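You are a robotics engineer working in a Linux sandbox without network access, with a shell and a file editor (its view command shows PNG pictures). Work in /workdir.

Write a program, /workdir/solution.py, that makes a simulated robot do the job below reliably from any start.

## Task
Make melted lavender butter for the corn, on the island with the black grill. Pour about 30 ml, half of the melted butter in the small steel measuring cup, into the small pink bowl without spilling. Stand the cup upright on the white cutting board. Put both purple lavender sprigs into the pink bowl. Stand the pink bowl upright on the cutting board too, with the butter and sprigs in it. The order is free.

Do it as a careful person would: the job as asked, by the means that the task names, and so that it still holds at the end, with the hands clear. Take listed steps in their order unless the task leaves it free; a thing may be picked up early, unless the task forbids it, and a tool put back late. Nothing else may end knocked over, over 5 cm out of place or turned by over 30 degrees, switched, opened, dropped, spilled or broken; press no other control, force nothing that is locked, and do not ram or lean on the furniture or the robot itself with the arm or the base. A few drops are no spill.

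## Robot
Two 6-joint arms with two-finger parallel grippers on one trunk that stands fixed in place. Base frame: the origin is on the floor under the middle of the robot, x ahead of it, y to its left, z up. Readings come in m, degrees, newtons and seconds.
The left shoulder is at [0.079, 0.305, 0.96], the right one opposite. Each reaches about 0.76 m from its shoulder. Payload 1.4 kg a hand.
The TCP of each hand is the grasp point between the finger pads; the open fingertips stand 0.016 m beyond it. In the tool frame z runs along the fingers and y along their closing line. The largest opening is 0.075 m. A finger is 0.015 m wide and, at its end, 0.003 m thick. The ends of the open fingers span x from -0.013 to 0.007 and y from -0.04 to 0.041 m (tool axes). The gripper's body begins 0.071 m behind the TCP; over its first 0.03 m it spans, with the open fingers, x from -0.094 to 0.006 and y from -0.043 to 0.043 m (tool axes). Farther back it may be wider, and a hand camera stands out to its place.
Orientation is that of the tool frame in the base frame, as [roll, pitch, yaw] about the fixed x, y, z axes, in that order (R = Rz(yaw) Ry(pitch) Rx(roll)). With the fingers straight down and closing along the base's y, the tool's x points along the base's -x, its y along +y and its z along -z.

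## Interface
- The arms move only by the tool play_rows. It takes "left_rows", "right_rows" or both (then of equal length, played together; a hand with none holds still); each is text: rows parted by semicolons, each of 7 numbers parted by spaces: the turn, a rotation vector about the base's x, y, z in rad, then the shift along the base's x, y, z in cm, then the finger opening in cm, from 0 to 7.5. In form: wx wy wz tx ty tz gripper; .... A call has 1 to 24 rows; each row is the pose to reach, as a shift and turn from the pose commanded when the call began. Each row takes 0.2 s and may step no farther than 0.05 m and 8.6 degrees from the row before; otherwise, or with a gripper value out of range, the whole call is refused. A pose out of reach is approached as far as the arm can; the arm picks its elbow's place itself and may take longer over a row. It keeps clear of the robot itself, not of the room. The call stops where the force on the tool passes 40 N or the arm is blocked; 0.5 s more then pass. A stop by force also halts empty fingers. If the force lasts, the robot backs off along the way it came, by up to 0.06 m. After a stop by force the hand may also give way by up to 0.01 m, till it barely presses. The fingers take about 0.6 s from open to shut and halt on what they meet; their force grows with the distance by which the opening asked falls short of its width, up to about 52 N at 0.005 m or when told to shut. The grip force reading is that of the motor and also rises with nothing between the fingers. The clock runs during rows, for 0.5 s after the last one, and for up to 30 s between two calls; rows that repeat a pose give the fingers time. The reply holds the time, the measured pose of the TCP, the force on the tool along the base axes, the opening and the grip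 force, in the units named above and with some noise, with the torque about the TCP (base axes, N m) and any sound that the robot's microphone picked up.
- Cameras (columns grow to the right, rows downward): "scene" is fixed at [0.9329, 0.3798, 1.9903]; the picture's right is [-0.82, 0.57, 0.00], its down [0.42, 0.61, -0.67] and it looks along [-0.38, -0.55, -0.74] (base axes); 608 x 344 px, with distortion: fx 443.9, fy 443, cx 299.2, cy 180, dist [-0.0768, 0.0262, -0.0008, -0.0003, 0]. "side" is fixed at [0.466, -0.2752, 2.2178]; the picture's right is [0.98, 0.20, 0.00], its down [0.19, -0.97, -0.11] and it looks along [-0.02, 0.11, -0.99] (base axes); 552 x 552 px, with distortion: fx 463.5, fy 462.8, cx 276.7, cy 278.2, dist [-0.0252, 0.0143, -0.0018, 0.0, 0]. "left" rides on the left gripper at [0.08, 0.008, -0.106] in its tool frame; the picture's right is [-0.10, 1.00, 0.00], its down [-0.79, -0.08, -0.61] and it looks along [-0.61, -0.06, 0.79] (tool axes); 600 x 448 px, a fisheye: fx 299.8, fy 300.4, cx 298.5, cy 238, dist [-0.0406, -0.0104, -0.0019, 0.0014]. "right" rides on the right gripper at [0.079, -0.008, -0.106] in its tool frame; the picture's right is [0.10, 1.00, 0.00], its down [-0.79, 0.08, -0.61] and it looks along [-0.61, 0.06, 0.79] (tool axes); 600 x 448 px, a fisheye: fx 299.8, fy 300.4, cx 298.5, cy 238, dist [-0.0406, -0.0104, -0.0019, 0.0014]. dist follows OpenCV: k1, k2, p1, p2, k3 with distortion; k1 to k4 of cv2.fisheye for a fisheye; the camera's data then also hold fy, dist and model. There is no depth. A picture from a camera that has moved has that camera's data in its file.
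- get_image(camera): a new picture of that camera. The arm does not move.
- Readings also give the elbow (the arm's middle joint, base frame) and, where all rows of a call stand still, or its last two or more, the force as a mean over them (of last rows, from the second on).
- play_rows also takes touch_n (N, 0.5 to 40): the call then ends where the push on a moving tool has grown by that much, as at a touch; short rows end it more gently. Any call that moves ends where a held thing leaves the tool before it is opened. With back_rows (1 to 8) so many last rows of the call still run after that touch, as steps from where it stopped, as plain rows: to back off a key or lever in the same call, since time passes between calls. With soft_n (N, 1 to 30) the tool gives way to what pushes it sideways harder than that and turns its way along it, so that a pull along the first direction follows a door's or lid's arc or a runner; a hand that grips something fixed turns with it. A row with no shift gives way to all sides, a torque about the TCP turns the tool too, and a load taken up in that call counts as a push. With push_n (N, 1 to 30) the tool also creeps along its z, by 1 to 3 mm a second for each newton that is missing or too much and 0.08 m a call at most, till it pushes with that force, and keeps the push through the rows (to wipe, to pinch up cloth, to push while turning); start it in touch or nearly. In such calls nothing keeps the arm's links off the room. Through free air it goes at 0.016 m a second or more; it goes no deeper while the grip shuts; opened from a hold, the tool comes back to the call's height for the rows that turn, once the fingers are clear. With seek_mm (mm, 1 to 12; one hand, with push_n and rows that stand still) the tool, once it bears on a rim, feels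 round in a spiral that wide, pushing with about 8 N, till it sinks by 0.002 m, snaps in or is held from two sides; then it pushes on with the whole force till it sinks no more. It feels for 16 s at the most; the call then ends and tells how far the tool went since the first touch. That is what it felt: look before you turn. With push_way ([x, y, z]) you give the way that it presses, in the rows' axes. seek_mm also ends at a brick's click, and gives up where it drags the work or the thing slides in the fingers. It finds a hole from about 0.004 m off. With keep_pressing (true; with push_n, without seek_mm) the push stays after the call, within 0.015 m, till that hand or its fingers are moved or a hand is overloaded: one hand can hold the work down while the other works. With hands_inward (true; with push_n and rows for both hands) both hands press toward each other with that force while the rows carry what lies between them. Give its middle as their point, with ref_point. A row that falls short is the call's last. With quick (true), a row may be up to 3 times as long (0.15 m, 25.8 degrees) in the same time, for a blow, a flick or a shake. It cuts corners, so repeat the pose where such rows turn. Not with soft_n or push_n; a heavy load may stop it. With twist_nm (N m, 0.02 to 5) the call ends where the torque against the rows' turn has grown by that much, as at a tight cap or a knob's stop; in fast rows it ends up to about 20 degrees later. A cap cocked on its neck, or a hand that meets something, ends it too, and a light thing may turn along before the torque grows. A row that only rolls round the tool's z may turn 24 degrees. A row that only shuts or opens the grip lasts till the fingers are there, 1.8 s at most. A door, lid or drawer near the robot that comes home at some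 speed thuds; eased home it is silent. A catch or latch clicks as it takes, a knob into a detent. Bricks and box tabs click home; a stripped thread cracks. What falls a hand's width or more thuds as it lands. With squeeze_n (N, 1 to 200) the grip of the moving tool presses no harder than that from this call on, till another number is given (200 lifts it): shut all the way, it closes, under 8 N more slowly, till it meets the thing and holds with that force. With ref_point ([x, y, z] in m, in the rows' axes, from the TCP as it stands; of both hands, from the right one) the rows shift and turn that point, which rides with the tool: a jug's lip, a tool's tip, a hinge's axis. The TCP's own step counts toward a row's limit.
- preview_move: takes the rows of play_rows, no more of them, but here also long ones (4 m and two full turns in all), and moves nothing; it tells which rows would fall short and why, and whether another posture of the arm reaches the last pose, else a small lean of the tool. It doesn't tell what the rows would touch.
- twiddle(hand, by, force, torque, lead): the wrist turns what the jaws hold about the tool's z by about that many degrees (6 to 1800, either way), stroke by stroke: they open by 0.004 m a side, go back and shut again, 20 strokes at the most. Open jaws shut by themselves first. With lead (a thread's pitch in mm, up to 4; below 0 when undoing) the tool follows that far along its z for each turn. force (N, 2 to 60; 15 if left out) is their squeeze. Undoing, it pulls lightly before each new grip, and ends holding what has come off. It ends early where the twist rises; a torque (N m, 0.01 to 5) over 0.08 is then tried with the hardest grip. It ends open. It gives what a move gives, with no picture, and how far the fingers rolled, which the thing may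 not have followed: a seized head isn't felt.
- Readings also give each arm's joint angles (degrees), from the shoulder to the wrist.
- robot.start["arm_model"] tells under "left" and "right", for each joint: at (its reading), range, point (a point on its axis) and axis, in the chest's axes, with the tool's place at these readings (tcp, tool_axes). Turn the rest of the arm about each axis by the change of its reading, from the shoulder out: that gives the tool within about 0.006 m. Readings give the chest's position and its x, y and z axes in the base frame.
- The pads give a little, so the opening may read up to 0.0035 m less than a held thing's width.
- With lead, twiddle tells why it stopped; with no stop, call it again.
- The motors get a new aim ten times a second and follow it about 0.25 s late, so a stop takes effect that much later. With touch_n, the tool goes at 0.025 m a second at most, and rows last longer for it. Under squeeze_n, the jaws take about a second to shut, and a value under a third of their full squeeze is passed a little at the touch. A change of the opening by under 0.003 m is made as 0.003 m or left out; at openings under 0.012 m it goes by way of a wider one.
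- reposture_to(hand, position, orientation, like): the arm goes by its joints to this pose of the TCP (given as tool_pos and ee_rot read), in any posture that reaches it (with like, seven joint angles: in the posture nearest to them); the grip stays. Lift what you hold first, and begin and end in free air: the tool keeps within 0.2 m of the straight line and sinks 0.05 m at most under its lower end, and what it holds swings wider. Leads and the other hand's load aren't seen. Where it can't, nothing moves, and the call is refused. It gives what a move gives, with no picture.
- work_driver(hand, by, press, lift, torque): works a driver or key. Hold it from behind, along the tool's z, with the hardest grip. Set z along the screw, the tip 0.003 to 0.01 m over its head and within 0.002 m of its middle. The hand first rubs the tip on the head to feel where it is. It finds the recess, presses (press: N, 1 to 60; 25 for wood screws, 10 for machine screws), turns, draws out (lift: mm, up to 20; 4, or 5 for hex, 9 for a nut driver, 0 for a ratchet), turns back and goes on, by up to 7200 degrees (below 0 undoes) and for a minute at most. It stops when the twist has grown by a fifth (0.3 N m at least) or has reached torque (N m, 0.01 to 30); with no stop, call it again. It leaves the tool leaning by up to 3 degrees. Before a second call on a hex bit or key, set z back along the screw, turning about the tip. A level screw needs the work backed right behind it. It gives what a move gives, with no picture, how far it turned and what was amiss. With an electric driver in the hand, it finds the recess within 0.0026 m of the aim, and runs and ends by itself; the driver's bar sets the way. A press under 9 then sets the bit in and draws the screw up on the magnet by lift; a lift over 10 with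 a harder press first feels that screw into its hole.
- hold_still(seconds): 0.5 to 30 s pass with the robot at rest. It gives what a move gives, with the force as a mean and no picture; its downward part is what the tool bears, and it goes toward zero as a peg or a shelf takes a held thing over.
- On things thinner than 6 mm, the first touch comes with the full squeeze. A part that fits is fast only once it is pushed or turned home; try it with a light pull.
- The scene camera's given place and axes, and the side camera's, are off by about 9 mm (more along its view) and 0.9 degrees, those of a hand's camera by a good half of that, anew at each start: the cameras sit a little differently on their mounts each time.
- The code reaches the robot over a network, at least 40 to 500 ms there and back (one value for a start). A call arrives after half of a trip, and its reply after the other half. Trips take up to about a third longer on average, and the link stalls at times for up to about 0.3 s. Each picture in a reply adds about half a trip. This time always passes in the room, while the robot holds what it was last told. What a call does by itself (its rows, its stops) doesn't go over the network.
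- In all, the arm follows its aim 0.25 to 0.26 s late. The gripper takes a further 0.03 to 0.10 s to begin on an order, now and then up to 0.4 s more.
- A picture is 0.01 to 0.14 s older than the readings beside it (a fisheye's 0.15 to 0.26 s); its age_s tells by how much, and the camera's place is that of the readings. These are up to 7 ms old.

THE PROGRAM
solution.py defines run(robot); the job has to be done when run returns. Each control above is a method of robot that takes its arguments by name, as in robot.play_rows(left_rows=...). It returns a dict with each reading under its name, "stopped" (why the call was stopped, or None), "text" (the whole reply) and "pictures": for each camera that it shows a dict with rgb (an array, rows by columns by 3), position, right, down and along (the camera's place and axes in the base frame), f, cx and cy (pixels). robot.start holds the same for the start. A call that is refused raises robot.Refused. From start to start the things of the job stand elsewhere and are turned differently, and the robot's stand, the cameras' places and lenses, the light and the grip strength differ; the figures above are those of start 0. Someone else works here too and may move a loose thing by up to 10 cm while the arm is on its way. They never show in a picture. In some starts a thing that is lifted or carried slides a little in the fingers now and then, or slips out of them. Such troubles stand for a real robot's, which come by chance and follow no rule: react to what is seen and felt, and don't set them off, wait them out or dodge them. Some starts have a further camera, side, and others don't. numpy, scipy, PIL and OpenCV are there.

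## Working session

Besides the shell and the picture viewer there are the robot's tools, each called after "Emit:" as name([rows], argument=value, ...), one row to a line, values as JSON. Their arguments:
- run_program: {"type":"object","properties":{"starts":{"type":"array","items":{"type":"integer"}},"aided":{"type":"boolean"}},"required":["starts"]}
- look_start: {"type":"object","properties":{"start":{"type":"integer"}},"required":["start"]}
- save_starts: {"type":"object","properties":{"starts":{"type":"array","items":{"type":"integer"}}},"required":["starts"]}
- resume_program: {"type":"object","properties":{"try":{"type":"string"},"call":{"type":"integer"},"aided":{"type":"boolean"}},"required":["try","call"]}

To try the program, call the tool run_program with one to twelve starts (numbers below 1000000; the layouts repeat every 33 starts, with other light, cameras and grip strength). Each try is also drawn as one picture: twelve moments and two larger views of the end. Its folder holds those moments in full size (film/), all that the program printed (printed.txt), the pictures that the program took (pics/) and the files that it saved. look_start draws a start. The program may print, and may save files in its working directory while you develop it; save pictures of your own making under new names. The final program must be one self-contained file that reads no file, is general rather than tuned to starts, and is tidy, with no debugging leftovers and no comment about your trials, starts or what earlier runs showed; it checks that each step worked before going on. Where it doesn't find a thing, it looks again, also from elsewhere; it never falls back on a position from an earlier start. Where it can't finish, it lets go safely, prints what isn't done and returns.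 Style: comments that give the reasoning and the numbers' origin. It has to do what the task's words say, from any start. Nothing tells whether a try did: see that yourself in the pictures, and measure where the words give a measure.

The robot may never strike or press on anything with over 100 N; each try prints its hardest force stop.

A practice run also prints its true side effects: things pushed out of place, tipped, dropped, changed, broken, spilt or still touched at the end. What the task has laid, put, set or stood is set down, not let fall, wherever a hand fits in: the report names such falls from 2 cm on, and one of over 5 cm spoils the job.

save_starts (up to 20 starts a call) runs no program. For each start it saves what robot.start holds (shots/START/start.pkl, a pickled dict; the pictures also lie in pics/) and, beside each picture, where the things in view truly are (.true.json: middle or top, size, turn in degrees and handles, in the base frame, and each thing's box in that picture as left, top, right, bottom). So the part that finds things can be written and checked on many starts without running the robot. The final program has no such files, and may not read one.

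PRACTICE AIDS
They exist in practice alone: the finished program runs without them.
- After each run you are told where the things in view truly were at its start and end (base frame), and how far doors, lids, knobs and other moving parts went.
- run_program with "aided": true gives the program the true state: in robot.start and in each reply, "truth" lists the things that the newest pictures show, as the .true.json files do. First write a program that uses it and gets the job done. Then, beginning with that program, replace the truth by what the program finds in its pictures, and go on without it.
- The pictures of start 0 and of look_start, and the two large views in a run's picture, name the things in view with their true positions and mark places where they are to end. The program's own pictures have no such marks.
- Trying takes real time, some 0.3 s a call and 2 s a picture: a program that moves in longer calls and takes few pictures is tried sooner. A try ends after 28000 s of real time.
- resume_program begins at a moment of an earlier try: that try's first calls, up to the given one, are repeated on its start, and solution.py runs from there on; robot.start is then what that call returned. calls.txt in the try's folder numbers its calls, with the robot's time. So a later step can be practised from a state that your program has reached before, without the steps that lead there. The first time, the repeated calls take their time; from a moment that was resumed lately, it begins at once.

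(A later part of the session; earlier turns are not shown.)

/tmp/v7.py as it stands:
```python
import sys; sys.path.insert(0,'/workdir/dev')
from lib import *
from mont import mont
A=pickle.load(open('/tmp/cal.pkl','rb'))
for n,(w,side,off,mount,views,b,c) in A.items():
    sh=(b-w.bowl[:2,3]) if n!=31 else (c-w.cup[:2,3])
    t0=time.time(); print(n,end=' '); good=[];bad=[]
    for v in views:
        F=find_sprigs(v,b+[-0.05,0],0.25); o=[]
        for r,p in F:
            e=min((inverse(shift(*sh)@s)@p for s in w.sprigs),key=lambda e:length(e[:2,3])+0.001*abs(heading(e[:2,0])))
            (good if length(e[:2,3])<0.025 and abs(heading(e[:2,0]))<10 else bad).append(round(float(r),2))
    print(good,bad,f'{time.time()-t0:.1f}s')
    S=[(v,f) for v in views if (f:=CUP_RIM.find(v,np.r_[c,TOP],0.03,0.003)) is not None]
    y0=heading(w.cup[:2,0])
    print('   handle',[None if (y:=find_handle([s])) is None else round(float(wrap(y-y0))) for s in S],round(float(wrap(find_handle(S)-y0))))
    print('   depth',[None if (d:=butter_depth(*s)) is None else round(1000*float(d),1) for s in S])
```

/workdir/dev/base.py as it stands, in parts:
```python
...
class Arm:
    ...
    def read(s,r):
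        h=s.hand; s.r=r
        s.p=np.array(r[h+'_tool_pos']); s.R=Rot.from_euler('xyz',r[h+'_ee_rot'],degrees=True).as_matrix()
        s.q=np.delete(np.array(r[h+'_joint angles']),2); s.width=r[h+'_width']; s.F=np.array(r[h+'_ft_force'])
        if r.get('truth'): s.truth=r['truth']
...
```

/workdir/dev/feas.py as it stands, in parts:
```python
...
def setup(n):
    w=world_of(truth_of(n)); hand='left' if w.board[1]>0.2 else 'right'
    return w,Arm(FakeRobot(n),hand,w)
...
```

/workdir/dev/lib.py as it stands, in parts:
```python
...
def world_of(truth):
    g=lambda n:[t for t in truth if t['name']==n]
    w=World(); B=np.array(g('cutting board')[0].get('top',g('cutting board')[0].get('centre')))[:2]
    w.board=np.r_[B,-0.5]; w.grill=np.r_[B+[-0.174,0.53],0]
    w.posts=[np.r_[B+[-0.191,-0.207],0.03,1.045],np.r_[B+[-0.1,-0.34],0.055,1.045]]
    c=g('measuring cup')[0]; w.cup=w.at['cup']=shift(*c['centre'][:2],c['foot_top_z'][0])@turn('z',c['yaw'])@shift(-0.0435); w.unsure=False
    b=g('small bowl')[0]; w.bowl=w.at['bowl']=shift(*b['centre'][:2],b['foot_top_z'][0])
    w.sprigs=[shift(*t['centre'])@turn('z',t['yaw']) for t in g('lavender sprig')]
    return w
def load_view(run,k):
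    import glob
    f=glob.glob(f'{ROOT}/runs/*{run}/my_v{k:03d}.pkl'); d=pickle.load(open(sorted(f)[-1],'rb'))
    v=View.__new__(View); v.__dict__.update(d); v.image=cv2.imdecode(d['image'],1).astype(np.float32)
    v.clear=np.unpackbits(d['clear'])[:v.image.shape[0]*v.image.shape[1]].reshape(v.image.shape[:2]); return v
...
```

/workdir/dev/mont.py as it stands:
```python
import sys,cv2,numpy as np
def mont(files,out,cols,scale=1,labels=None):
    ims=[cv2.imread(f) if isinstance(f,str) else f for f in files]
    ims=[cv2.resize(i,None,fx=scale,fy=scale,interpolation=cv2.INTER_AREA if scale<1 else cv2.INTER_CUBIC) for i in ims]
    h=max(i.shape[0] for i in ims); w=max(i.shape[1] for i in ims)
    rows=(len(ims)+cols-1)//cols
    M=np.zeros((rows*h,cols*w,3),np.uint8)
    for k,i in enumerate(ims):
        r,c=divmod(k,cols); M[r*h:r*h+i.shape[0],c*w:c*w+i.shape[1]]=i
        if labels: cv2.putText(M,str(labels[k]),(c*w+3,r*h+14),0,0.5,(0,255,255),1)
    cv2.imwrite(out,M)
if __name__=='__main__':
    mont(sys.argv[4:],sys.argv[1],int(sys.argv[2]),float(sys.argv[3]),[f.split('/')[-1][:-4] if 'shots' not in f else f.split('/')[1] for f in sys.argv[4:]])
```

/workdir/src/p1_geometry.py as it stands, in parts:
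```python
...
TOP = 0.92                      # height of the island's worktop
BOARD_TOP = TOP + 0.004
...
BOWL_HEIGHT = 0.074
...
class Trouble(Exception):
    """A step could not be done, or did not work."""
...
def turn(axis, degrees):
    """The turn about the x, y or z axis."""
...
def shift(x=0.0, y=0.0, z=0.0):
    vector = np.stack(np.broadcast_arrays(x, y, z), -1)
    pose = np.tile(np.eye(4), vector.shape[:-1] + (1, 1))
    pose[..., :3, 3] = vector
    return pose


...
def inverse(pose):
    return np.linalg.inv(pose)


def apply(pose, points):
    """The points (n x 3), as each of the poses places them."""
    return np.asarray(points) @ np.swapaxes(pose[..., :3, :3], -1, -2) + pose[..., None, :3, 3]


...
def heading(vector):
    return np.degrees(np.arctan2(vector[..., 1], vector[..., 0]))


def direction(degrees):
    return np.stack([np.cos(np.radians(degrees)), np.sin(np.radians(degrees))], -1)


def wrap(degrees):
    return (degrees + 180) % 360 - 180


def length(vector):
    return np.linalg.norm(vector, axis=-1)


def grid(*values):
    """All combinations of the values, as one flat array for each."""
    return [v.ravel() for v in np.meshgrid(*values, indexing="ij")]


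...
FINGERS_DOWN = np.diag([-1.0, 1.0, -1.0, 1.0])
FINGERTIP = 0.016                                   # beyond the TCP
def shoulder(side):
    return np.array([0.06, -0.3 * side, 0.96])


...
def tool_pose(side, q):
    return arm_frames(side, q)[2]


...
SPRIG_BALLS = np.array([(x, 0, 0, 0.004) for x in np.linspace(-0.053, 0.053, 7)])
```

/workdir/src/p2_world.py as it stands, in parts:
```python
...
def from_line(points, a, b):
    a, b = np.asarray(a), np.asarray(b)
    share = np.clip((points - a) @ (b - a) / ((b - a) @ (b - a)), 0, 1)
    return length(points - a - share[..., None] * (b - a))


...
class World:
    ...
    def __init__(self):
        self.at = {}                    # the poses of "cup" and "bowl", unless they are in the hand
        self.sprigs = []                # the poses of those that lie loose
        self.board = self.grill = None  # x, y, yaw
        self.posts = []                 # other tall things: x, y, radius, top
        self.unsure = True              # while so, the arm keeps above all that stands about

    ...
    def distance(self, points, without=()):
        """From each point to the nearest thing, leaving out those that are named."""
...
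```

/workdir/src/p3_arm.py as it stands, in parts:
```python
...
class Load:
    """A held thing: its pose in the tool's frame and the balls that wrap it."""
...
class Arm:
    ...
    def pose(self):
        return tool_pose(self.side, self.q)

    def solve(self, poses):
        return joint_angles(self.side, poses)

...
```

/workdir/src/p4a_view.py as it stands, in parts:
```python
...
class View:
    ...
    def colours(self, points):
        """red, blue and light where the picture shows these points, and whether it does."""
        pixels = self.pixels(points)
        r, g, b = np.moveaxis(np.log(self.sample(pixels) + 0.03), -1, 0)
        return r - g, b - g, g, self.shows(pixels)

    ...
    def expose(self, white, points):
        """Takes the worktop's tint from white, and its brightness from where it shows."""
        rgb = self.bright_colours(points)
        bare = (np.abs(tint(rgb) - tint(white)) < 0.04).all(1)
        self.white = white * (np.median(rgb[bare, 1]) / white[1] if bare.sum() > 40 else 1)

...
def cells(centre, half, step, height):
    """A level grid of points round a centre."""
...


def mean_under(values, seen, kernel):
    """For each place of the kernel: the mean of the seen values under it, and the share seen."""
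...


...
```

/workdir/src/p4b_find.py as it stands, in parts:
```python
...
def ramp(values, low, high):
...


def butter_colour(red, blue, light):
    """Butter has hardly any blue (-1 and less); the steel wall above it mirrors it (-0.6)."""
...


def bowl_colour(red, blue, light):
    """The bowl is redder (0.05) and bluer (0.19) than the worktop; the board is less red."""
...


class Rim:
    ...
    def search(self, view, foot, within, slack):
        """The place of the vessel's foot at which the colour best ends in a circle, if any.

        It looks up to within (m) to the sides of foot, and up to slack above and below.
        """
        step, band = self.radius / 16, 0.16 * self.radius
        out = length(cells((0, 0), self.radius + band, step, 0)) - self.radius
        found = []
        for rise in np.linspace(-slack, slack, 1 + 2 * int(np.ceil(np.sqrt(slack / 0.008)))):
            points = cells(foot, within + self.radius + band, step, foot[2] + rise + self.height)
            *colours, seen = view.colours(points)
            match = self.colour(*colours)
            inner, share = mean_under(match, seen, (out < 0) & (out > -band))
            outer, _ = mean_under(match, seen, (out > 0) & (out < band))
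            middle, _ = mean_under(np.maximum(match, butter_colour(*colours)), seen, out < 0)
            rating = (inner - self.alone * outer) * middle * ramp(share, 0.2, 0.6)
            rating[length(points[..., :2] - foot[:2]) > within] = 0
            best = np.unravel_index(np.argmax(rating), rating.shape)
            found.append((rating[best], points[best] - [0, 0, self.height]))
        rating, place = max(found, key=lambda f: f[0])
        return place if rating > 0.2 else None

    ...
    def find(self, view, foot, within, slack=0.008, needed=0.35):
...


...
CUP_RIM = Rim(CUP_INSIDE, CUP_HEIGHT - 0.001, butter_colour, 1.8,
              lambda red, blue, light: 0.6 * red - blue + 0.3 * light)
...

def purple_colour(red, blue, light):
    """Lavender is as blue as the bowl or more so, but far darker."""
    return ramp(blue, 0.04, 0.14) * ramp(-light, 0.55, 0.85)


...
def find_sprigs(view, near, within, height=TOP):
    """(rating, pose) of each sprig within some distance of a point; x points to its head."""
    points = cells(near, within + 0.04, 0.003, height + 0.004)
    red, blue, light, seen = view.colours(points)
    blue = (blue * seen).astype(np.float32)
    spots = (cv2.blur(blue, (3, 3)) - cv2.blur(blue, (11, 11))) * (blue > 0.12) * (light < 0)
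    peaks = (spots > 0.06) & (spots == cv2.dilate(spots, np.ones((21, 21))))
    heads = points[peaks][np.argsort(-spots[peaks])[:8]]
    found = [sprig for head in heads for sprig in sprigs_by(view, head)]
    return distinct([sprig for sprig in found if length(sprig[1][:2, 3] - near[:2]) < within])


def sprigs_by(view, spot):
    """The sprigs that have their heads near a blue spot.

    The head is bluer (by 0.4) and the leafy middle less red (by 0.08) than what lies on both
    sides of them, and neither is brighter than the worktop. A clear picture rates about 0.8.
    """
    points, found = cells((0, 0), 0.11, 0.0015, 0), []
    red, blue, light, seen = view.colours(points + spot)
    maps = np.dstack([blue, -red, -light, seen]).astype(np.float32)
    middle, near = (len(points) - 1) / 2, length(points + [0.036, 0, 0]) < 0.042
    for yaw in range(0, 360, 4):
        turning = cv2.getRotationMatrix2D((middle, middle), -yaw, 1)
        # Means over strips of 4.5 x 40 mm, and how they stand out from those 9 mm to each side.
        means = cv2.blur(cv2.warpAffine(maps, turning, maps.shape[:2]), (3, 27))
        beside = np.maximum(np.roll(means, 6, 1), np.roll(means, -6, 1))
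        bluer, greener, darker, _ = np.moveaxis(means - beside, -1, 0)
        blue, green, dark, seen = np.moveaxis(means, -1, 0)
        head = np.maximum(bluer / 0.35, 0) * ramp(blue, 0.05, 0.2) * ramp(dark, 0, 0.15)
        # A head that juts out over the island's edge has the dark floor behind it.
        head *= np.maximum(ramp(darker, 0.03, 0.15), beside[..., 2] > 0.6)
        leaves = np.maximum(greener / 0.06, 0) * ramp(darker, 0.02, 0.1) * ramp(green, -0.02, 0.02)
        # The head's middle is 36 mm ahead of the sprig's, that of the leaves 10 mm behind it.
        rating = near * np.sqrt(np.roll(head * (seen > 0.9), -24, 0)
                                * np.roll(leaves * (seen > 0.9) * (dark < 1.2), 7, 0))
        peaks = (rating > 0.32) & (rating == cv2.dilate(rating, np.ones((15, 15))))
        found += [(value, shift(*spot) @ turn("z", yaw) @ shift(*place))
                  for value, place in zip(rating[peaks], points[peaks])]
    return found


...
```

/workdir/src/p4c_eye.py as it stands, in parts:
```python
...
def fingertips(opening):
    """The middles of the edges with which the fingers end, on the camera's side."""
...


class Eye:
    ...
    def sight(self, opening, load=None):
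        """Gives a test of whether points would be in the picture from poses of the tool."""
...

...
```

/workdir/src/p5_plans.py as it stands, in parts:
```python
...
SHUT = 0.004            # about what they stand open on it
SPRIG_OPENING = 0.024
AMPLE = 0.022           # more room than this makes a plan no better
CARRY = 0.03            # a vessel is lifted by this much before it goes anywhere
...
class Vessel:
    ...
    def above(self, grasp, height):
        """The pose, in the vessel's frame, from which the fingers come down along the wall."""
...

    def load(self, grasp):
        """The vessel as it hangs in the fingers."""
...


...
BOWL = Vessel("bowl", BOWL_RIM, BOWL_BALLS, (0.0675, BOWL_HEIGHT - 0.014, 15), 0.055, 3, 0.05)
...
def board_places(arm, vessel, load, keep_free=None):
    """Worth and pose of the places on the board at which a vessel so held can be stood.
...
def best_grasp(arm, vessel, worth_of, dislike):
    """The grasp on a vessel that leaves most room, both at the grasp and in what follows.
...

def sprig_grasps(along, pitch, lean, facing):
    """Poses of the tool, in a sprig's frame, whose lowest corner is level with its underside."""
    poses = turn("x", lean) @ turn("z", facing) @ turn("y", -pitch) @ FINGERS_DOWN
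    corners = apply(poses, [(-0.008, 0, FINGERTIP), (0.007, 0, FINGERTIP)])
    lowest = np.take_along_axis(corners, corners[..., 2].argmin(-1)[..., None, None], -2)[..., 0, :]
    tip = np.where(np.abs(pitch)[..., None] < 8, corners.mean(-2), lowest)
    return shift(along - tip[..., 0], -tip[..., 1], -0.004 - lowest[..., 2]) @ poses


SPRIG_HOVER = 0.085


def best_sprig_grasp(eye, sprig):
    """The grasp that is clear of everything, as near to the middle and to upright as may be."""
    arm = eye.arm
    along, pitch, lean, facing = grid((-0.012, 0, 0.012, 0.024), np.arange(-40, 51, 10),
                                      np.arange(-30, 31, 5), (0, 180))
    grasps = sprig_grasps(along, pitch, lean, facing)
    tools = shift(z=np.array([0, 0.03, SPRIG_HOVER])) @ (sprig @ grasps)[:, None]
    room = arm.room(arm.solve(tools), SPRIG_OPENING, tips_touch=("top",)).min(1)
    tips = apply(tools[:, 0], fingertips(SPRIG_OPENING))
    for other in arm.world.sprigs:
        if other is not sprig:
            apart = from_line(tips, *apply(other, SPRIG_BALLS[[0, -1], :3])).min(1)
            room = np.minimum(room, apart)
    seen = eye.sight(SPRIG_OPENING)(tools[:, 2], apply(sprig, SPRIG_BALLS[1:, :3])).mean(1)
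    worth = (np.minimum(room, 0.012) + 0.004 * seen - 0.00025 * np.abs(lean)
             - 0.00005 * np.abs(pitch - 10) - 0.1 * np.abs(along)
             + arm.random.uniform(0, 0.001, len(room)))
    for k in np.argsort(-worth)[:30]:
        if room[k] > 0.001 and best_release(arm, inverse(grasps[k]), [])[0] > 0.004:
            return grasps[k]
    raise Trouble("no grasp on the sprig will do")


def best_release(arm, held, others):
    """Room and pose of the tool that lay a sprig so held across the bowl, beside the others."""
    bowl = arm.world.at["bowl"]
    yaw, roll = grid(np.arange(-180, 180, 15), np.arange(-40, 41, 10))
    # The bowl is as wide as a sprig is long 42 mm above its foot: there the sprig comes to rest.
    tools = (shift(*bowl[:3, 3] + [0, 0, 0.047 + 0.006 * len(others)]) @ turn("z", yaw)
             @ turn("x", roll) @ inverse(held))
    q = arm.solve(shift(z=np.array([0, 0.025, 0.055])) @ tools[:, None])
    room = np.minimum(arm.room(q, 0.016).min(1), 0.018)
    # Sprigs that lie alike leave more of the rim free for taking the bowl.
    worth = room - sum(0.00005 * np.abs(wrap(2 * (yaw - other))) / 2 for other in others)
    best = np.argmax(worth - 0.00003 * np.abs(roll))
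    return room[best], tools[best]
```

View /tmp/show.png

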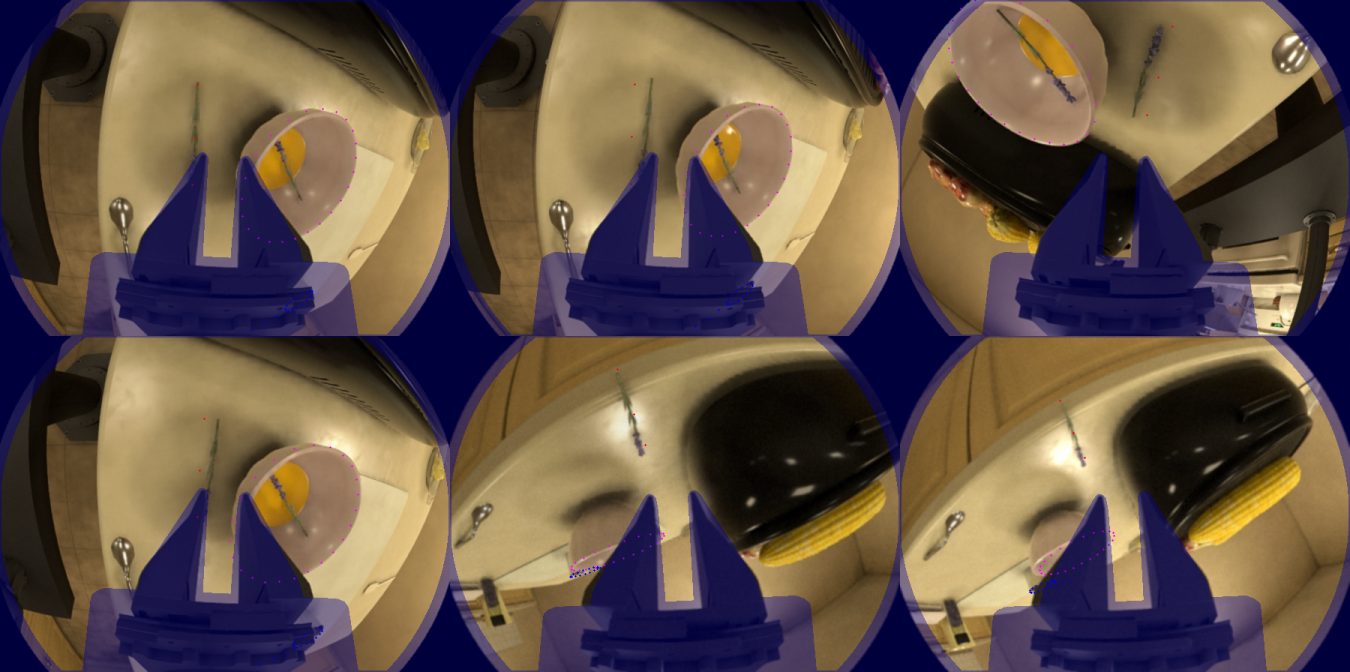

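```bash
cd /workdir; python3 - <<'E'
p='src/p4b_find.py'; s=open(p).read()
s=s.replace("""            middle, _ = mean_under(np.maximum(match, butter_colour(*colours)), seen, out < 0)
            rating = (inner - self.alone * outer) * middle * ramp(share, 0.2, 0.6)
""","""            middle, _ = mean_under(np.maximum(match, butter_colour(*colours)), seen, out < 0)
            # A pool in the bowl looks just like the cup, except that it has pink all round it.
            pink, _ = mean_under(bowl_colour(*colours), seen, (out > 0) & (out < band))
            rating = (inner - self.alone * outer) * middle * ramp(share, 0.2, 0.6) * (pink < 0.5)
""")
s=s.replace("(blue > 0.12) * (light < 0)","(blue > 0.12) * (light < 0.3)")
s=s.replace("""    sides of them, and neither is brighter than the worktop. A clear picture rates about 0.8.""","""    sides of them, and both are darker. A clear picture rates about 0.8.""")
s=s.replace("""        head = np.maximum(bluer / 0.35, 0) * ramp(blue, 0.05, 0.2) * ramp(dark, 0, 0.15)
        # A head that juts out over the island's edge has the dark floor behind it.
        head *= np.maximum(ramp(darker, 0.03, 0.15), beside[..., 2] > 0.6)
""","""        head = np.maximum(bluer / 0.35, 0) * ramp(blue, 0.05, 0.2)
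        # A head that juts out over the island's edge has the dark floor behind it.
        head *= np.maximum(ramp(darker, 0.03, 0.15), (beside[..., 2] > 0.6) * ramp(dark, 0, 0.15))
""")
open(p,'w').write(s)

p='src/p5_plans.py'; s=open(p).read()
i=s.index("SPRIG_HOVER = 0.085")
s=s[:i]+'''SPRIG_HOVER = 0.085
RAKE = 0.07         # how far a sprig that cannot be taken where it lies is pulled


def sprig_room(eye, sprig, grasps, opening):
    """The room on the way down to a sprig, and how much of the sprig is in sight from above."""
    arm = eye.arm
    tools = shift(z=np.array([0, 0.03, SPRIG_HOVER])) @ (sprig @ grasps)[:, None]
    room = arm.room(arm.solve(tools), opening, tips_touch=("top",)).min(1)
    return room, eye.sight(opening)(tools[:, 2], apply(sprig, SPRIG_BALLS[1:, :3])).mean(1)


def best_sprig_grasp(eye, sprig, others):
    """Worth and pose of the best grasp on a sprig, or None.

    The hand may pitch along the sprig, but hardly lean across it: with one fingertip on the
    worktop, the other would then pass over a stem that is only 6 mm high.
    """
    along, pitch, lean, facing = grid((-0.012, 0, 0.012, 0.024), np.arange(-40, 41, 10),
                                      (-8, -4, 0, 4, 8), (0, 180))
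    grasps = sprig_grasps(along, pitch, lean, facing)
    room, seen = sprig_room(eye, sprig, grasps, SPRIG_OPENING)
    tips = apply(sprig @ grasps, fingertips(SPRIG_OPENING))
    for other in others:
        room = np.minimum(room, from_line(tips, *apply(other, SPRIG_BALLS[[0, -1], :3])).min(1))
    worth = (np.minimum(room, 0.012) + 0.008 * seen - 0.0005 * np.abs(lean) - 0.1 * np.abs(along)
             - 0.00005 * np.abs(pitch - 10) + eye.arm.random.uniform(0, 0.001, len(room)))
    for k in [k for k in np.argsort(-worth) if room[k] > 0.005][:20]:
        if best_release(eye.arm, inverse(grasps[k]), [])[0] > 0.006:
            return worth[k], grasps[k]
    return None


def best_rake(eye, sprig):
    """Where the shut fingers go down behind a sprig, and the pull that brings it into the open."""
    arm, plans = eye.arm, []
    along, pitch, lean, facing = grid((-0.012, 0, 0.012), np.arange(-40, 41, 10),
                                      np.arange(-40, 41, 5), (0, 180))
    # It never goes towards the robot, where the island's edge is.
    for pull in np.c_[RAKE * direction(np.arange(-80, 81, 20)), np.zeros(9)]:
        across = pull @ sprig[:3, 1] / RAKE
        on_the_way = apply(shift(*np.outer(pull, (0.5, 1))) @ sprig, SPRIG_BALLS[:, :3])
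        if abs(across) < 0.8 or arm.world.distance(on_the_way, ("top",)).min() < 0.01:
            continue
        grasps = shift(y=-0.015 * np.sign(across)) @ sprig_grasps(along, pitch, lean, facing)
        room, seen = sprig_room(eye, sprig, grasps, 0)
        room = np.minimum(room, sprig_room(eye, shift(*pull) @ sprig, grasps, 0)[0])
        worth = (np.minimum(room, 0.012) + 0.004 * seen - 0.0002 * np.abs(lean)
                 - 0.0001 * np.abs(pitch) - 0.2 * np.abs(along) - (room < 0.002))
        then = best_sprig_grasp(eye, shift(*pull) @ sprig, [])
        plans.append((worth.max() + 0.01 * abs(across) + (-0.02 if then is None else then[0]),
                      grasps[np.argmax(worth)], pull))
    if not plans or max(plan[0] for plan in plans) < -0.5:
        raise Trouble("the hand does not get at the sprig")
    return max(plans, key=lambda plan: plan[0])[1:]


def best_release(arm, held, others):
    """Room and pose of the tool that lay a sprig so held across the bowl, beside the others."""
    bowl = arm.world.at["bowl"]
    yaw, slant, roll = grid(np.arange(-180, 180, 15), np.arange(-30, 31, 15), np.arange(-40, 41, 10))
    # The bowl is half a ball, in which a sprig comes to rest 34 mm from the middle of the rim.
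    tools = (bowl @ shift(z=BOWL_HEIGHT) @ turn("z", yaw) @ turn("y", slant)
             @ shift(z=-0.027 + 0.005 * len(others)) @ turn("x", roll) @ inverse(held))
    q = arm.solve(shift(z=np.array([0, 0.025, 0.055])) @ tools[:, None])
    room = np.minimum(arm.room(q, 0.016).min(1), 0.018)
    # Head to tail, the sprigs can be told apart, and leave most of the rim free for the fingers.
    worth = room - sum(0.00003 * np.abs(wrap(yaw - other + 180)) for other in others)
    best = np.argmax(worth - 0.00003 * np.abs(roll) - 0.00015 * np.abs(slant))
    return room[best], tools[best]
'''
open(p,'w').write(s)
E
cat > /tmp/s3.py <<'E'
import sys; sys.path.insert(0,'/workdir/dev')
from feas import *
def desc(g): return f'a{1000*g[0,3]:.0f} p{np.degrees(np.arcsin(g[2,0])):.0f} l{np.degrees(np.arcsin(g[2,1])):.0f}'
for n in range(int(sys.argv[1]),33,2):
    w,arm=setup(n); eye=Eye(arm.robot,arm); out=[]; t0=time.time()
    del w.at['cup']
    for onboard in (0,1):
        if onboard:
            g=best_grasp(arm,BOWL,lambda l,_:board_places(arm,BOWL,l)[0].max(initial=-1),np.zeros_like); b=w.at.pop('bowl')
            wo,pl=board_places(arm,BOWL,BOWL.load(g)); w.at['bowl']=shift(*pl[np.argmax(wo-0.004*length((pl-b)[:,:2,3]))][:3,3])
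        for s in w.sprigs:
            r=best_sprig_grasp(eye,s,[o for o in w.sprigs if o is not s])
            if r: out.append(f'{1000*r[0]:.0f} '+desc(r[1])+f' rel {1000*best_release(arm,inverse(r[1]),[])[0]:.0f}')
            else:
                try: g,p=best_rake(eye,s); out.append('RAKE '+desc(g)+f' {heading(p):.0f} {best_sprig_grasp(eye,shift(*p)@s,[]) is not None}')
                except Trouble: out.append('NONE')
    print(f'{n:2d}',*out,f'{time.time()-t0:.0f}s',sep=' | ')
E
(python3 /tmp/s3.py 0 > /tmp/g0.txt &  python3 /tmp/s3.py 1 > /tmp/g1.txt; wait); sort -n /tmp/g0.txt /tmp/g1.txt; python3 /tmp/v7.py | grep -v "handle\|depth"; cd dev; python3 -c "
from lib import *
for k in (26,27,28,29,30):
    v=load_view('013_start101',k); print(k,[(round(float(r),2),p[:2,3]) for r,p in find_sprigs(v,v.sprigs[0][:3,3],0.13)])
v=load_view('013_start102',21); print(CUP_RIM.find(v,v.at['cup'][:3,3],0.2,0.004))"
```

```text
 0 | 20 a4 p-10 l0 rel 18 | 19 a-5 p10 l0 rel 18 | 21 a4 p-10 l0 rel 12 | 19 a4 p-10 l4 rel 17 | 1s
 1 | 20 a4 p-10 l0 rel 18 | 9 a-12 p-0 l-8 rel 18 | 21 a4 p-10 l0 rel 12 | 20 a-1 p-20 l0 rel 18 | 1s
 2 | RAKE a0 p-0 l-30 -80 True | 19 a-2 p-30 l0 rel 18 | RAKE a0 p-0 l-30 -80 True | 20 a-2 p-30 l0 rel 18 | 1s
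 3 | 20 a-2 p-30 l0 rel 18 | 19 a2 p20 l0 rel 18 | 20 a-2 p-30 l0 rel 18 | 20 a4 p-10 l0 rel 18 | 1s
 4 | 15 a-5 p-40 l8 rel 18 | 20 a4 p-10 l0 rel 18 | 15 a-5 p-40 l8 rel 18 | 20 a4 p-10 l0 rel 18 | 1s
 5 | 10 a-17 p-40 l8 rel 18 | 19 a4 p-10 l-4 rel 18 | 11 a-17 p-40 l8 rel 14 | 20 a1 p-20 l0 rel 18 | 1s
 6 | RAKE a-5 p9 l-30 -80 True | RAKE a0 p-0 l-30 60 False | RAKE a-5 p9 l-30 -80 True | RAKE a-0 p0 l30 60 False | 2s
 7 | RAKE a-2 p19 l-20 -80 True | 20 a-2 p-30 l0 rel 18 | RAKE a-2 p19 l-20 -80 True | 19 a-2 p-30 l0 rel 18 | 1s
 8 | 16 a-17 p-40 l4 rel 18 | 20 a-1 p-20 l0 rel 18 | 16 a-2 p-30 l8 rel 18 | 21 a-4 p-10 l0 rel 12 | 1s
 9 | 15 a5 p-40 l8 rel 18 | 19 a-2 p-30 l0 rel 18 | 15 a5 p-40 l8 rel 14 | 19 a-5 p-40 l0 rel 13 | 1s
10 | RAKE a-2 p19 l-20 -80 True | 19 a-5 p-40 l0 rel 18 | RAKE a-2 p19 l-20 -80 True | 19 a-5 p-40 l0 rel 18 | 1s
11 | 20 a-2 p-30 l0 rel 18 | 20 a2 p-30 l0 rel 18 | 20 a-2 p-30 l0 rel 18 | 20 a-1 p-20 l0 rel 18 | 1s
12 | 21 a-4 p-10 l0 rel 18 | 20 a1 p-20 l0 rel 18 | 20 a-4 p-10 l0 rel 18 | 20 a4 p-10 l0 rel 18 | 0s
13 | 9 a29 p-40 l8 rel 18 | 10 a-13 p30 l4 rel 11 | 10 a29 p-40 l8 rel 14 | 20 a4 p-10 l0 rel 12 | 1s
14 | 20 a4 p-10 l0 rel 18 | 20 a-8 p-10 l0 rel 18 | 21 a4 p-10 l0 rel 12 | 20 a4 p-10 l0 rel 12 | 0s
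15 | 19 a-5 p-40 l0 rel 18 | 20 a2 p-30 l0 rel 18 | 19 a-5 p-40 l0 rel 18 | 21 a-4 p-10 l0 rel 18 | 1s
16 | 18 a-1 p-20 l4 rel 18 | NONE | 18 a-1 p-20 l4 rel 18 | RAKE a-1 p-18 l25 -80 True | 1s
17 | 20 a-2 p-30 l0 rel 18 | 20 a-1 p-20 l0 rel 18 | 20 a-2 p-30 l0 rel 18 | 21 a-4 p-10 l0 rel 18 | 1s
18 | 15 a5 p-40 l8 rel 18 | NONE | 16 a2 p-30 l8 rel 15 | NONE | 0s
19 | 17 a-5 p-40 l4 rel 18 | 20 a0 p0 l0 rel 18 | 17 a-5 p-40 l4 rel 17 | 20 a4 p-10 l0 rel 12 | 1s
20 | RAKE a5 p-36 l25 -80 True | RAKE a0 p-0 l-20 -80 True | RAKE a2 p-26 l30 -80 True | RAKE a0 p-0 l-20 -80 True | 2s
21 | 20 a4 p-10 l0 rel 18 | 19 a2 p20 l0 rel 18 | 21 a4 p-10 l0 rel 12 | 19 a-2 p-30 l0 rel 18 | 1s
22 | 19 a5 p-40 l0 rel 18 | 20 a-1 p-20 l0 rel 18 | 20 a2 p-30 l0 rel 18 | 21 a-4 p-10 l0 rel 18 | 1s
23 | 14 a5 p-40 l8 rel 18 | 20 a-1 p-20 l0 rel 18 | 14 a5 p-40 l8 rel 18 | 20 a-1 p-20 l0 rel 18 | 1s
24 | 20 a-2 p-30 l0 rel 18 | 20 a-8 p-10 l0 rel 18 | 20 a-2 p-30 l0 rel 18 | 20 a4 p-10 l0 rel 12 | 1s
25 | 19 a-5 p-40 l0 rel 18 | 20 a-8 p-10 l0 rel 18 | 19 a-5 p-40 l0 rel 18 | 20 a4 p-10 l0 rel 12 | 1s
26 | NONE | 19 a-5 p-40 l0 rel 18 | RAKE a2 p-24 l35 -80 True | 19 a-5 p-40 l0 rel 13 | 0s
27 | RAKE a-17 p-32 l35 -80 False | 20 a-2 p-30 l0 rel 18 | RAKE a1 p-15 l40 -80 True | 19 a-2 p-30 l0 rel 18 | 1s
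28 | 21 a-4 p-10 l0 rel 18 | 20 a2 p-30 l0 rel 18 | 20 a-4 p-10 l0 rel 18 | 21 a-4 p-10 l0 rel 18 | 0s
29 | 20 a-2 p-30 l0 rel 18 | 20 a2 p-30 l0 rel 18 | 20 a-2 p-30 l0 rel 18 | 21 a-4 p-10 l0 rel 18 | 1s
30 | 19 a5 p-40 l0 rel 18 | 20 a-4 p-10 l0 rel 18 | 19 a5 p-40 l0 rel 18 | 21 a-4 p-10 l0 rel 18 | 1s
31 | 20 a-1 p-20 l0 rel 18 | 20 a4 p-10 l0 rel 18 | 20 a-1 p-20 l0 rel 18 | 20 a4 p-10 l0 rel 12 | 0s
32 | 19 a5 p-40 l0 rel 18 | 17 a-4 p-10 l-8 rel 18 | 19 a5 p-40 l0 rel 18 | 17 a4 p-10 l8 rel 16 | 1s
0 [0.52, 0.43, 0.84, 0.75, 0.63, 0.61, 0.85, 0.72, 0.68, 0.92] [] 20.3s
12 [0.46, 0.64, 0.4, 0.72, 0.59, 0.8, 0.69, 0.88, 0.72, 0.93, 0.56] [] 14.9s
16 [0.81, 0.47, 0.5, 0.53, 0.8, 0.56, 0.67, 0.49, 0.97, 0.94, 0.78, 0.86] [] 15.9s
2 [0.59, 0.35, 0.7, 0.55, 0.82, 0.5, 0.8, 0.49, 0.71, 0.69] [] 15.4s
21 [0.55, 0.74, 0.5, 0.71, 0.65, 0.68, 0.65, 0.8, 0.74, 0.81, 0.54, 0.99, 0.78] [] 17.1s
31 [0.62, 0.41, 0.57, 0.69, 0.76, 0.82, 0.65, 0.68, 0.65, 0.81, 0.64, 0.79, 0.8, 0.77] [] 25.9s
7 [0.51, 0.46, 0.71, 0.63, 0.78, 0.72, 0.81, 0.79, 0.65, 0.54] [] 22.4sTraceback (most recent call last):
  File "<string>", line 4, in <module>
    v=load_view('013_start101',k); print(k,[(round(float(r),2),p[:2,3]) for r,p in find_sprigs(v,v.sprigs[0][:3,3],0.13)])
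                                                                                                 ~~~~~~~~^^^
IndexError: list index out of range
```

```bash
cd /workdir; python3 - <<'E'
p='src/p5_plans.py'; s=open(p).read()
i=s.index("def sprig_grasps("); j=s.index("def best_release(")
s=s[:i]+'''def sprig_grasps(along, skew, pitch, lean, facing):
    """Poses of the tool, in a sprig's frame, whose lowest corner is level with its underside."""
    poses = turn("x", lean) @ turn("z", facing) @ turn("y", -pitch) @ FINGERS_DOWN
    corners = apply(poses, [(-0.008, 0, FINGERTIP), (0.007, 0, FINGERTIP)])
    lowest = np.take_along_axis(corners, corners[..., 2].argmin(-1)[..., None, None], -2)[..., 0, :]
    tip = np.where(np.abs(pitch)[..., None] < 8, corners.mean(-2), lowest)
    return (shift(along) @ turn("z", skew)
            @ shift(-tip[..., 0], -tip[..., 1], -0.004 - lowest[..., 2]) @ poses)


def over_sprig(arm, tools, share=1.0):
    """Poses on the way up from a sprig; far out it leans back, since the arm reaches less high."""
    out = tools[..., :2, 3] - shoulder(arm.side)[:2]
    back = out * (np.clip(length(out) - 0.45, 0, 0.04) / length(out))[..., None]
    return shift(-share * back[..., 0], -share * back[..., 1], share * SPRIG_HOVER) @ tools


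def sprig_room(eye, sprig, grasps, opening):
    """The room on the way down to a sprig, and how much of the sprig is in sight from above."""
    arm = eye.arm
    tools = np.stack([over_sprig(arm, sprig @ grasps, share) for share in (0, 0.35, 1)], -3)
    room = arm.room(arm.solve(tools), opening, tips_touch=("top",)).min(-1)
    seen = eye.sight(opening)(tools[..., 2, :, :], apply(sprig, SPRIG_BALLS[1:, :3]))
    return room, seen.mean(-1)


def held_sprig(grasp):
    """A sprig as it lies in the fingers, which turn it square to themselves as they shut."""
    along = apply(grasp, [(0, 0, FINGERTIP)])[0, 0]
    skew = wrap(2 * heading(grasp[:2, 1]) - 180) / 2
    return Load(inverse(grasp) @ shift(along) @ turn("z", skew) @ shift(-along), SPRIG_BALLS)


def best_sprig_grasp(eye, sprig, others):
    """Worth and pose of the best grasp on a sprig, or None.

    The hand may pitch along the sprig, but hardly lean across it: with one fingertip on the
    worktop, the other would then pass over a stem that is only 6 mm high.
    """
    choices = grid((-0.012, 0, 0.012, 0.024), np.arange(-30, 31, 15), np.arange(-40, 41, 10),
                   (-8, -4, 0, 4, 8), (0, 180))
    # At a steep pitch the fingers' slanting edges lie low, and must not cross the sprig.
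    along, skew, pitch, lean, facing = (a[(choices[1] == 0) | (choices[2] <= 20)] for a in choices)
    grasps = sprig_grasps(along, skew, pitch, lean, facing)
    room, seen = sprig_room(eye, sprig, grasps, SPRIG_OPENING)
    tips = apply(sprig @ grasps, fingertips(SPRIG_OPENING))
    for other in others:
        room = np.minimum(room, from_line(tips, *apply(other, SPRIG_BALLS[[0, -1], :3])).min(1))
    worth = (np.minimum(room, 0.012) + 0.008 * seen - 0.0005 * np.abs(lean) - 0.1 * np.abs(along)
             - 0.0002 * np.abs(skew) - 0.00005 * np.abs(pitch - 10)
             + eye.arm.random.uniform(0, 0.001, len(room)))
    for k in [k for k in np.argsort(-worth) if room[k] > 0.005][:20]:
        if best_release(eye.arm, held_sprig(grasps[k]).pose, [])[0] > 0.006:
            return worth[k], grasps[k]
    return None


def best_rake(eye, sprig):
    """Where the shut fingers go down behind a sprig, and the pull that brings it into the open."""
    arm, plans = eye.arm, []
    along, pitch, lean, facing = grid((-0.012, 0, 0.012), np.arange(-40, 41, 10),
                                      np.arange(-40, 41, 5), (0, 180))
    # It never goes towards the robot, where the island's edge is.
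    for pull in np.c_[RAKE * direction(np.arange(-80, 81, 20)), np.zeros(9)]:
        across = pull @ sprig[:3, 1] / RAKE
        on_the_way = apply(shift(*np.outer(pull, (0.5, 1))) @ sprig, SPRIG_BALLS[:, :3])
        if abs(across) < 0.8 or arm.world.distance(on_the_way, ("top",)).min() < 0.01:
            continue
        grasps = shift(y=-0.015 * np.sign(across)) @ sprig_grasps(along, 0, pitch, lean, facing)
        room, seen = sprig_room(eye, sprig, grasps, 0)
        room = np.minimum(room, sprig_room(eye, shift(*pull) @ sprig, grasps, 0)[0])
        worth = (np.minimum(room, 0.012) + 0.004 * seen - 0.0002 * np.abs(lean)
                 - 0.0001 * np.abs(pitch) - 0.2 * np.abs(along) - (room < 0.002))
        then = best_sprig_grasp(eye, shift(*pull) @ sprig, [])
        if worth.max() > -0.5 and then is not None:
            plans.append((worth.max() + then[0] + 0.01 * abs(across), grasps[worth.argmax()], pull))
    if not plans:
        raise Trouble("the hand does not get at the sprig")
    return max(plans, key=lambda plan: plan[0])[1:]


'''+s[j:]
s=s.replace("SPRIG_OPENING = 0.024\n","SPRIG_OPENING = 0.028\nSPRIG_HOVER = 0.085     # above the bowl's rim, wherever someone may put the bowl\nRAKE = 0.07             # how far a sprig is pulled that cannot be taken where it lies\n")
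open(p,'w').write(s)
E
sed -i "s/def desc(g): return f'a{1000\*g\[0,3\]:.0f} /def desc(g): return f's{wrap(2*heading(g[:2,1])-180)\/2:.0f} /; s/inverse(r\[1\])/held_sprig(r[1]).pose/" /tmp/s3.py
(python3 /tmp/s3.py 0 > /tmp/g0.txt &  python3 /tmp/s3.py 1 > /tmp/g1.txt; wait); sort -n /tmp/g0.txt /tmp/g1.txt | grep "RAKE\|NONE\|l8\|l-8\|s15\|s-15\|s30\|s-30"; cd dev; python3 -c "
from lib import *
for k in (26,27,28,29,30):
    v=load_view('013_start101',k); print(k,[(round(float(r),2),p[:2,3]) for r,p in find_sprigs(v,np.array([0.33,0.81]),0.13)])
v=load_view('013_start102',21); print(CUP_RIM.find(v,v.at['cup'][:3,3],0.2,0.004))"
```

```text
 1 | 20 s0 p-10 l0 rel 18 | 9 s30 p10 l-4 rel 18 | 20 s0 p-10 l0 rel 12 | 20 s0 p-30 l0 rel 18 | 1s
 2 | RAKE s0 p9 l-20 -80 True | 20 s0 p-20 l0 rel 18 | RAKE s0 p9 l-20 -80 True | 20 s0 p-20 l0 rel 16 | 1s
 4 | 14 s0 p-40 l8 rel 18 | 20 s0 p-10 l0 rel 18 | 14 s0 p-40 l8 rel 16 | 21 s0 p-10 l0 rel 18 | 1s
 5 | 13 s-15 p20 l-4 rel 18 | 19 s0 p-10 l0 rel 18 | 11 s-15 p20 l0 rel 9 | 20 s0 p-20 l0 rel 18 | 1s
 6 | RAKE s0 p9 l-20 -80 True | 11 s30 p20 l-4 rel 6 | RAKE s0 p9 l-20 -80 True | 10 s-30 p-20 l-8 rel 18 | 2s
 7 | 15 s0 p-40 l8 rel 18 | 20 s0 p-20 l0 rel 18 | 15 s0 p-40 l8 rel 18 | 20 s0 p-20 l0 rel 18 | 1s
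 8 | 15 s0 p-40 l8 rel 18 | 20 s0 p-30 l0 rel 18 | 15 s0 p-40 l8 rel 18 | 20 s0 p-10 l0 rel 12 | 1s
10 | 15 s0 p20 l-8 rel 7 | 19 s0 p-30 l0 rel 18 | 15 s0 p-40 l8 rel 18 | 20 s0 p-30 l0 rel 18 | 1s
13 | 7 s0 p-40 l8 rel 18 | 11 s-15 p30 l0 rel 10 | 8 s0 p-40 l8 rel 14 | 21 s0 p-10 l0 rel 12 | 1s
16 | 18 s0 p-10 l4 rel 18 | NONE | 18 s0 p-20 l4 rel 18 | RAKE s0 p-18 l25 -80 True | 2s
18 | 17 s0 p-40 l4 rel 17 | NONE | 17 s0 p-40 l4 rel 17 | NONE | 1s
19 | 17 s0 p-40 l4 rel 18 | 20 s0 p-20 l0 rel 18 | 16 s0 p-20 l8 rel 18 | 21 s0 p-10 l0 rel 12 | 1s
20 | 11 s0 p-40 l8 rel 14 | 15 s0 p-40 l8 rel 18 | 7 s0 p-40 l8 rel 8 | 15 s0 p-40 l8 rel 18 | 1s
23 | 12 s0 p-40 l8 rel 18 | 20 s0 p-30 l0 rel 18 | 12 s0 p-40 l8 rel 14 | 20 s0 p-30 l0 rel 18 | 1s
26 | NONE | 19 s0 p-30 l0 rel 18 | RAKE s0 p-17 l30 -80 True | 19 s0 p-30 l0 rel 18 | 1s
27 | RAKE s0 p-37 l20 -80 True | 19 s0 p-30 l0 rel 18 | RAKE s0 p-17 l30 -80 True | 20 s0 p-30 l0 rel 18 | 1s
32 | 19 s0 p-40 l0 rel 18 | 17 s0 p-10 l-8 rel 18 | 19 s0 p-40 l0 rel 18 | 17 s0 p-10 l8 rel 16 | 1s
26 [(0.38, array([0.3301, 0.8136]))]
27 [(0.37, array([0.3317, 0.8109]))]
28 []
29 []
30 [(0.73, array([0.3316, 0.8103]))]
[ 0.6403 -0.2839  0.928 ]
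```

```bash
cd /workdir; cat > /tmp/s4.py <<'E'
import sys; sys.path.insert(0,'/workdir/dev')
from feas import *
w,arm=setup(18); eye=Eye(arm.robot,arm); del w.at['cup']; s=w.sprigs[1]
along,skew,pitch,lean,facing=grid((-0.024,-0.012,0,0.012,0.024),np.arange(-45,46,15),np.arange(-50,41,10),(-8,-4,0,4,8),(0,180))
G=sprig_grasps(along,skew,pitch,lean,facing)
for bowl in (1,0):
    if not bowl: w.at['bowl']=shift(0.645,0.42,BOARD_TOP)
    room,seen=sprig_room(eye,s,G,SPRIG_OPENING)
    ok=np.where((room>0.003)&((skew==0)|(pitch<=20)))[0]; ok=ok[np.argsort(np.abs(skew[ok])+np.abs(lean[ok])+300*np.abs(along[ok]))]
    for k in ok[:8]: print(bowl,along[k],skew[k],pitch[k],lean[k],facing[k],f'{room[k]:.3f} {seen[k]:.2f} {best_release(arm,held_sprig(G[k]).pose,[])[0]:.3f}')
v=load_view('013_start101',28); sp=v.sprigs[0]
for k in (28,29):
  v=load_view('013_start101',k); sp=shift(0.3316,0.8103,0.924)@turn('z',-7)
  for x0,x1 in ((0.02,0.055),(-0.03,0.01)):
    P=np.array([apply(sp,[(x,y,0) for x in np.linspace(x0,x1,20)]) for y in np.arange(-0.015,0.0151,0.003)])
    print(k,*[np.round(a.mean(1),2) for a in v.colours(P)[:3]],sep='\n   ')
E
python3 /tmp/s4.py
```

```text
1 0.0 45 -30 -4 0 0.007 1.00 0.003
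1 -0.024 45 -30 0 0 0.008 1.00 0.003
1 0.012 45 -30 -4 0 0.007 1.00 0.005
1 -0.012 45 -30 -4 0 0.007 1.00 -0.000
1 0.0 45 -30 -8 0 0.005 0.67 0.005
1 0.0 45 -20 -8 0 0.012 1.00 0.010
1 -0.024 45 -30 -4 0 0.007 1.00 0.001
1 -0.012 45 -30 -8 0 0.005 0.67 -0.001
0 0.0 0 -30 -8 180 0.005 0.67 -0.002
0 -0.012 0 -30 -8 180 0.005 0.67 -0.001
0 0.012 0 -30 -8 180 0.005 0.50 -0.005
0 0.0 -15 -30 0 180 0.008 1.00 0.004
0 0.024 0 -30 -8 180 0.005 0.33 -0.001
0 -0.024 0 -30 -8 180 0.005 0.83 0.002
0 -0.012 -15 -30 0 180 0.008 1.00 0.004
0 0.012 -15 -30 0 180 0.006 0.83 -0.002
28
   [-0.04 -0.05 -0.05 -0.04 -0.01  0.04 -0.01 -0.04 -0.03 -0.03 -0.02]
   [0.14 0.16 0.16 0.15 0.2  0.37 0.21 0.14 0.13 0.12 0.11]
   [ 0.21  0.23  0.23  0.16 -0.15 -0.6  -0.17  0.16  0.17  0.15  0.11]
28
   [-0.05 -0.07 -0.07 -0.08 -0.07 -0.07 -0.07 -0.07 -0.05 -0.03 -0.01]
   [0.14 0.16 0.17 0.18 0.17 0.04 0.1  0.18 0.14 0.11 0.08]
   [ 0.19  0.23  0.23  0.23  0.15 -0.26 -0.17  0.21  0.2   0.15  0.08]
29
   [-0.11 -0.12 -0.12 -0.1  -0.05 -0.    0.02 -0.04 -0.04 -0.03 -0.02]
   [0.24 0.24 0.24 0.2  0.17 0.26 0.27 0.16 0.12 0.11 0.1 ]
   [ 0.33  0.35  0.35  0.32  0.19 -0.23 -0.36  0.12  0.18  0.19  0.16]
29
   [-0.05 -0.06 -0.06 -0.05 -0.04 -0.04 -0.06 -0.03 -0.02 -0.01 -0.01]
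   [ 0.13  0.13  0.13  0.12  0.12  0.07 -0.03  0.08  0.07  0.06  0.05]
   [ 0.18  0.19  0.19  0.17  0.12 -0.12 -0.33  0.04  0.09  0.1   0.1 ]
```

```bash
cd /workdir; python3 - <<'E'
p='src/p5_plans.py'; s=open(p).read()
i=s.index("def best_rake("); j=s.index("def best_release(")
s=s[:i]+'''def best_rake(eye, sprig):
    """Where the shut fingers go down behind a sprig, and the pull that brings it into the open.

    Caught in its middle it comes along; caught nearer to one end it also swings round.
    """
    world, plans = eye.arm.world, []
    pitch, lean, facing = grid(np.arange(-40, 41, 10), np.arange(-40, 41, 5), (0, 180))
    for along, towards in zip(*grid((0, -0.03, 0.03), (65, 90, 115, -65, -90, -115))):
        pull = np.r_[direction(towards), 0] * (0.04 if along else 0.07)
        # Friction resists its turning as if it all lay 33 mm from the middle.
        swing = np.degrees(along * pull[1] / (along**2 + 0.033**2))
        after = sprig @ shift(*pull) @ shift(along) @ turn("z", swing) @ shift(-along)
        grasps = shift(y=-0.015 * np.sign(towards)) @ sprig_grasps(along, 0, pitch, lean, facing)
        ends = apply(sprig, [(along, -0.015 * np.sign(towards), 0), pull + [along, 0, 0]])
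        if (min(ends[:, 0].min() - 0.012, after[0, 3] - 0.028) < world.edge
                or world.distance(apply(after, SPRIG_BALLS[:, :3]), ("top",)).min() < 0.01):
            continue
        room, seen = sprig_room(eye, sprig, grasps, 0)
        room = np.minimum(room, sprig_room(eye, sprig @ shift(*pull), grasps, 0)[0])
        worth = (np.minimum(room, 0.012) + 0.006 * seen - 0.0002 * np.abs(lean)
                 - 0.0001 * np.abs(pitch) + eye.arm.random.uniform(0, 0.001, len(room)))
        best = np.argmax(worth - (room < 0.003))
        if room[best] >= 0.003 and (then := best_sprig_grasp(eye, after, [])) is not None:
            plans.append((worth[best] + then[0] - 0.0001 * abs(abs(towards) - 90) - 0.1 * abs(along),
                          grasps[best], pull))
    if not plans:
        raise Trouble("the hand does not get at the sprig")
    return max(plans, key=lambda plan: plan[0])[1:]


'''+s[j:]
s=s.replace("RAKE = 0.07             # how far a sprig is pulled that cannot be taken where it lies\n","")
open(p,'w').write(s)

p='src/p2_world.py'; s=open(p).read()
s=s.replace("""        self.posts = []  ""","""        self.edge = None                # x of the island's near edge
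        self.posts = []  """)
open(p,'w').write(s)

p='src/p4b_find.py'; s=open(p).read()
s=s.replace('''def purple_colour(''','''def find_edge(views, near):
    """x of the island's edge, where the bright worktop begins between the robot and a point."""
    points = cells((near[0] - 0.2, near[1]), (0.2, 0.12), 0.004, TOP)
    total = count = 0
    for view in views:
        red, blue, light, seen = view.colours(points)
        total, count = total + (seen * np.clip(light, -1, 0)).sum(1), count + seen.sum(1)
    light = total / np.maximum(count, 1)
    return points[2 + np.argmax((light[4:] - light[:-4]) * (count[:-4] > 20)), 0, 0]


def purple_colour(''')
open(p,'w').write(s)

p='dev/lib.py'; s=open(p).read()
s=s.replace("w.grill=np.r_[B+[-0.174,0.53],0]","w.grill=np.r_[B+[-0.174,0.53],0]; w.edge=B[0]-0.42")
open(p,'w').write(s)
E
sed -i "s/f' {heading(p):.0f} {best_sprig_grasp(eye,shift(\*p)@s,\[\]) is not None}'/f' {heading(s[:3,:3]@p):.0f} {length(p):.2f}'/" /tmp/s3.py
(python3 /tmp/s3.py 0 > /tmp/g0.txt &  python3 /tmp/s3.py 1 > /tmp/g1.txt; wait); sort -n /tmp/g0.txt /tmp/g1.txt | grep "RAKE\|NONE"; cd dev; python3 -c "
from lib import *
for n in range(100,106):
    V=[load_view(f'013_start{n}',k) for k in range(10)]; w=V[9]
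    for v in V[:7]: v.pose=tool_pose(w.side,v.read_q+w.offsets)@w.mount; v.expose(w.white,cells((0.58,v.pose[1,3]),(0.24,0.3),0.01,TOP))
    print(n,find_edge(V[:9],w.at['bowl'][:2,3])-w.board[0])
"
```

```text
 2 | RAKE s0 p-0 l-25 -72 0.07 | 20 s0 p-20 l0 rel 18 | RAKE s0 p9 l-20 -72 0.07 | 20 s0 p-20 l0 rel 18 | 1s
 6 | RAKE s0 p0 l-25 -94 0.07 | 11 s30 p20 l-4 rel 6 | RAKE s0 p0 l-25 -94 0.07 | 10 s-30 p-20 l-8 rel 18 | 2s
16 | 18 s0 p-10 l4 rel 18 | RAKE s0 p-34 l30 -116 0.04 | 18 s0 p-10 l4 rel 17 | RAKE s0 p-17 l30 -91 0.07 | 2s
18 | 17 s0 p-40 l4 rel 17 | RAKE s0 p-9 l-25 -140 0.04 | 17 s0 p-40 l4 rel 17 | RAKE s0 p10 l15 -140 0.04 | 2s
26 | RAKE s0 p-34 l30 -116 0.07 | 20 s0 p-30 l0 rel 18 | RAKE s0 p-27 l25 -91 0.07 | 19 s0 p-30 l0 rel 18 | 1s
27 | RAKE s0 p-27 l25 -115 0.07 | 20 s0 p-30 l0 rel 18 | RAKE s0 p-17 l30 -90 0.07 | 19 s0 p-30 l0 rel 18 | 1s
100 -0.42716640808769285
101 -0.42161423150958177
102 -0.4266787283413006
103 -0.43129417375604495
104 -0.4234206888807289
105 -0.42848583467232104
```

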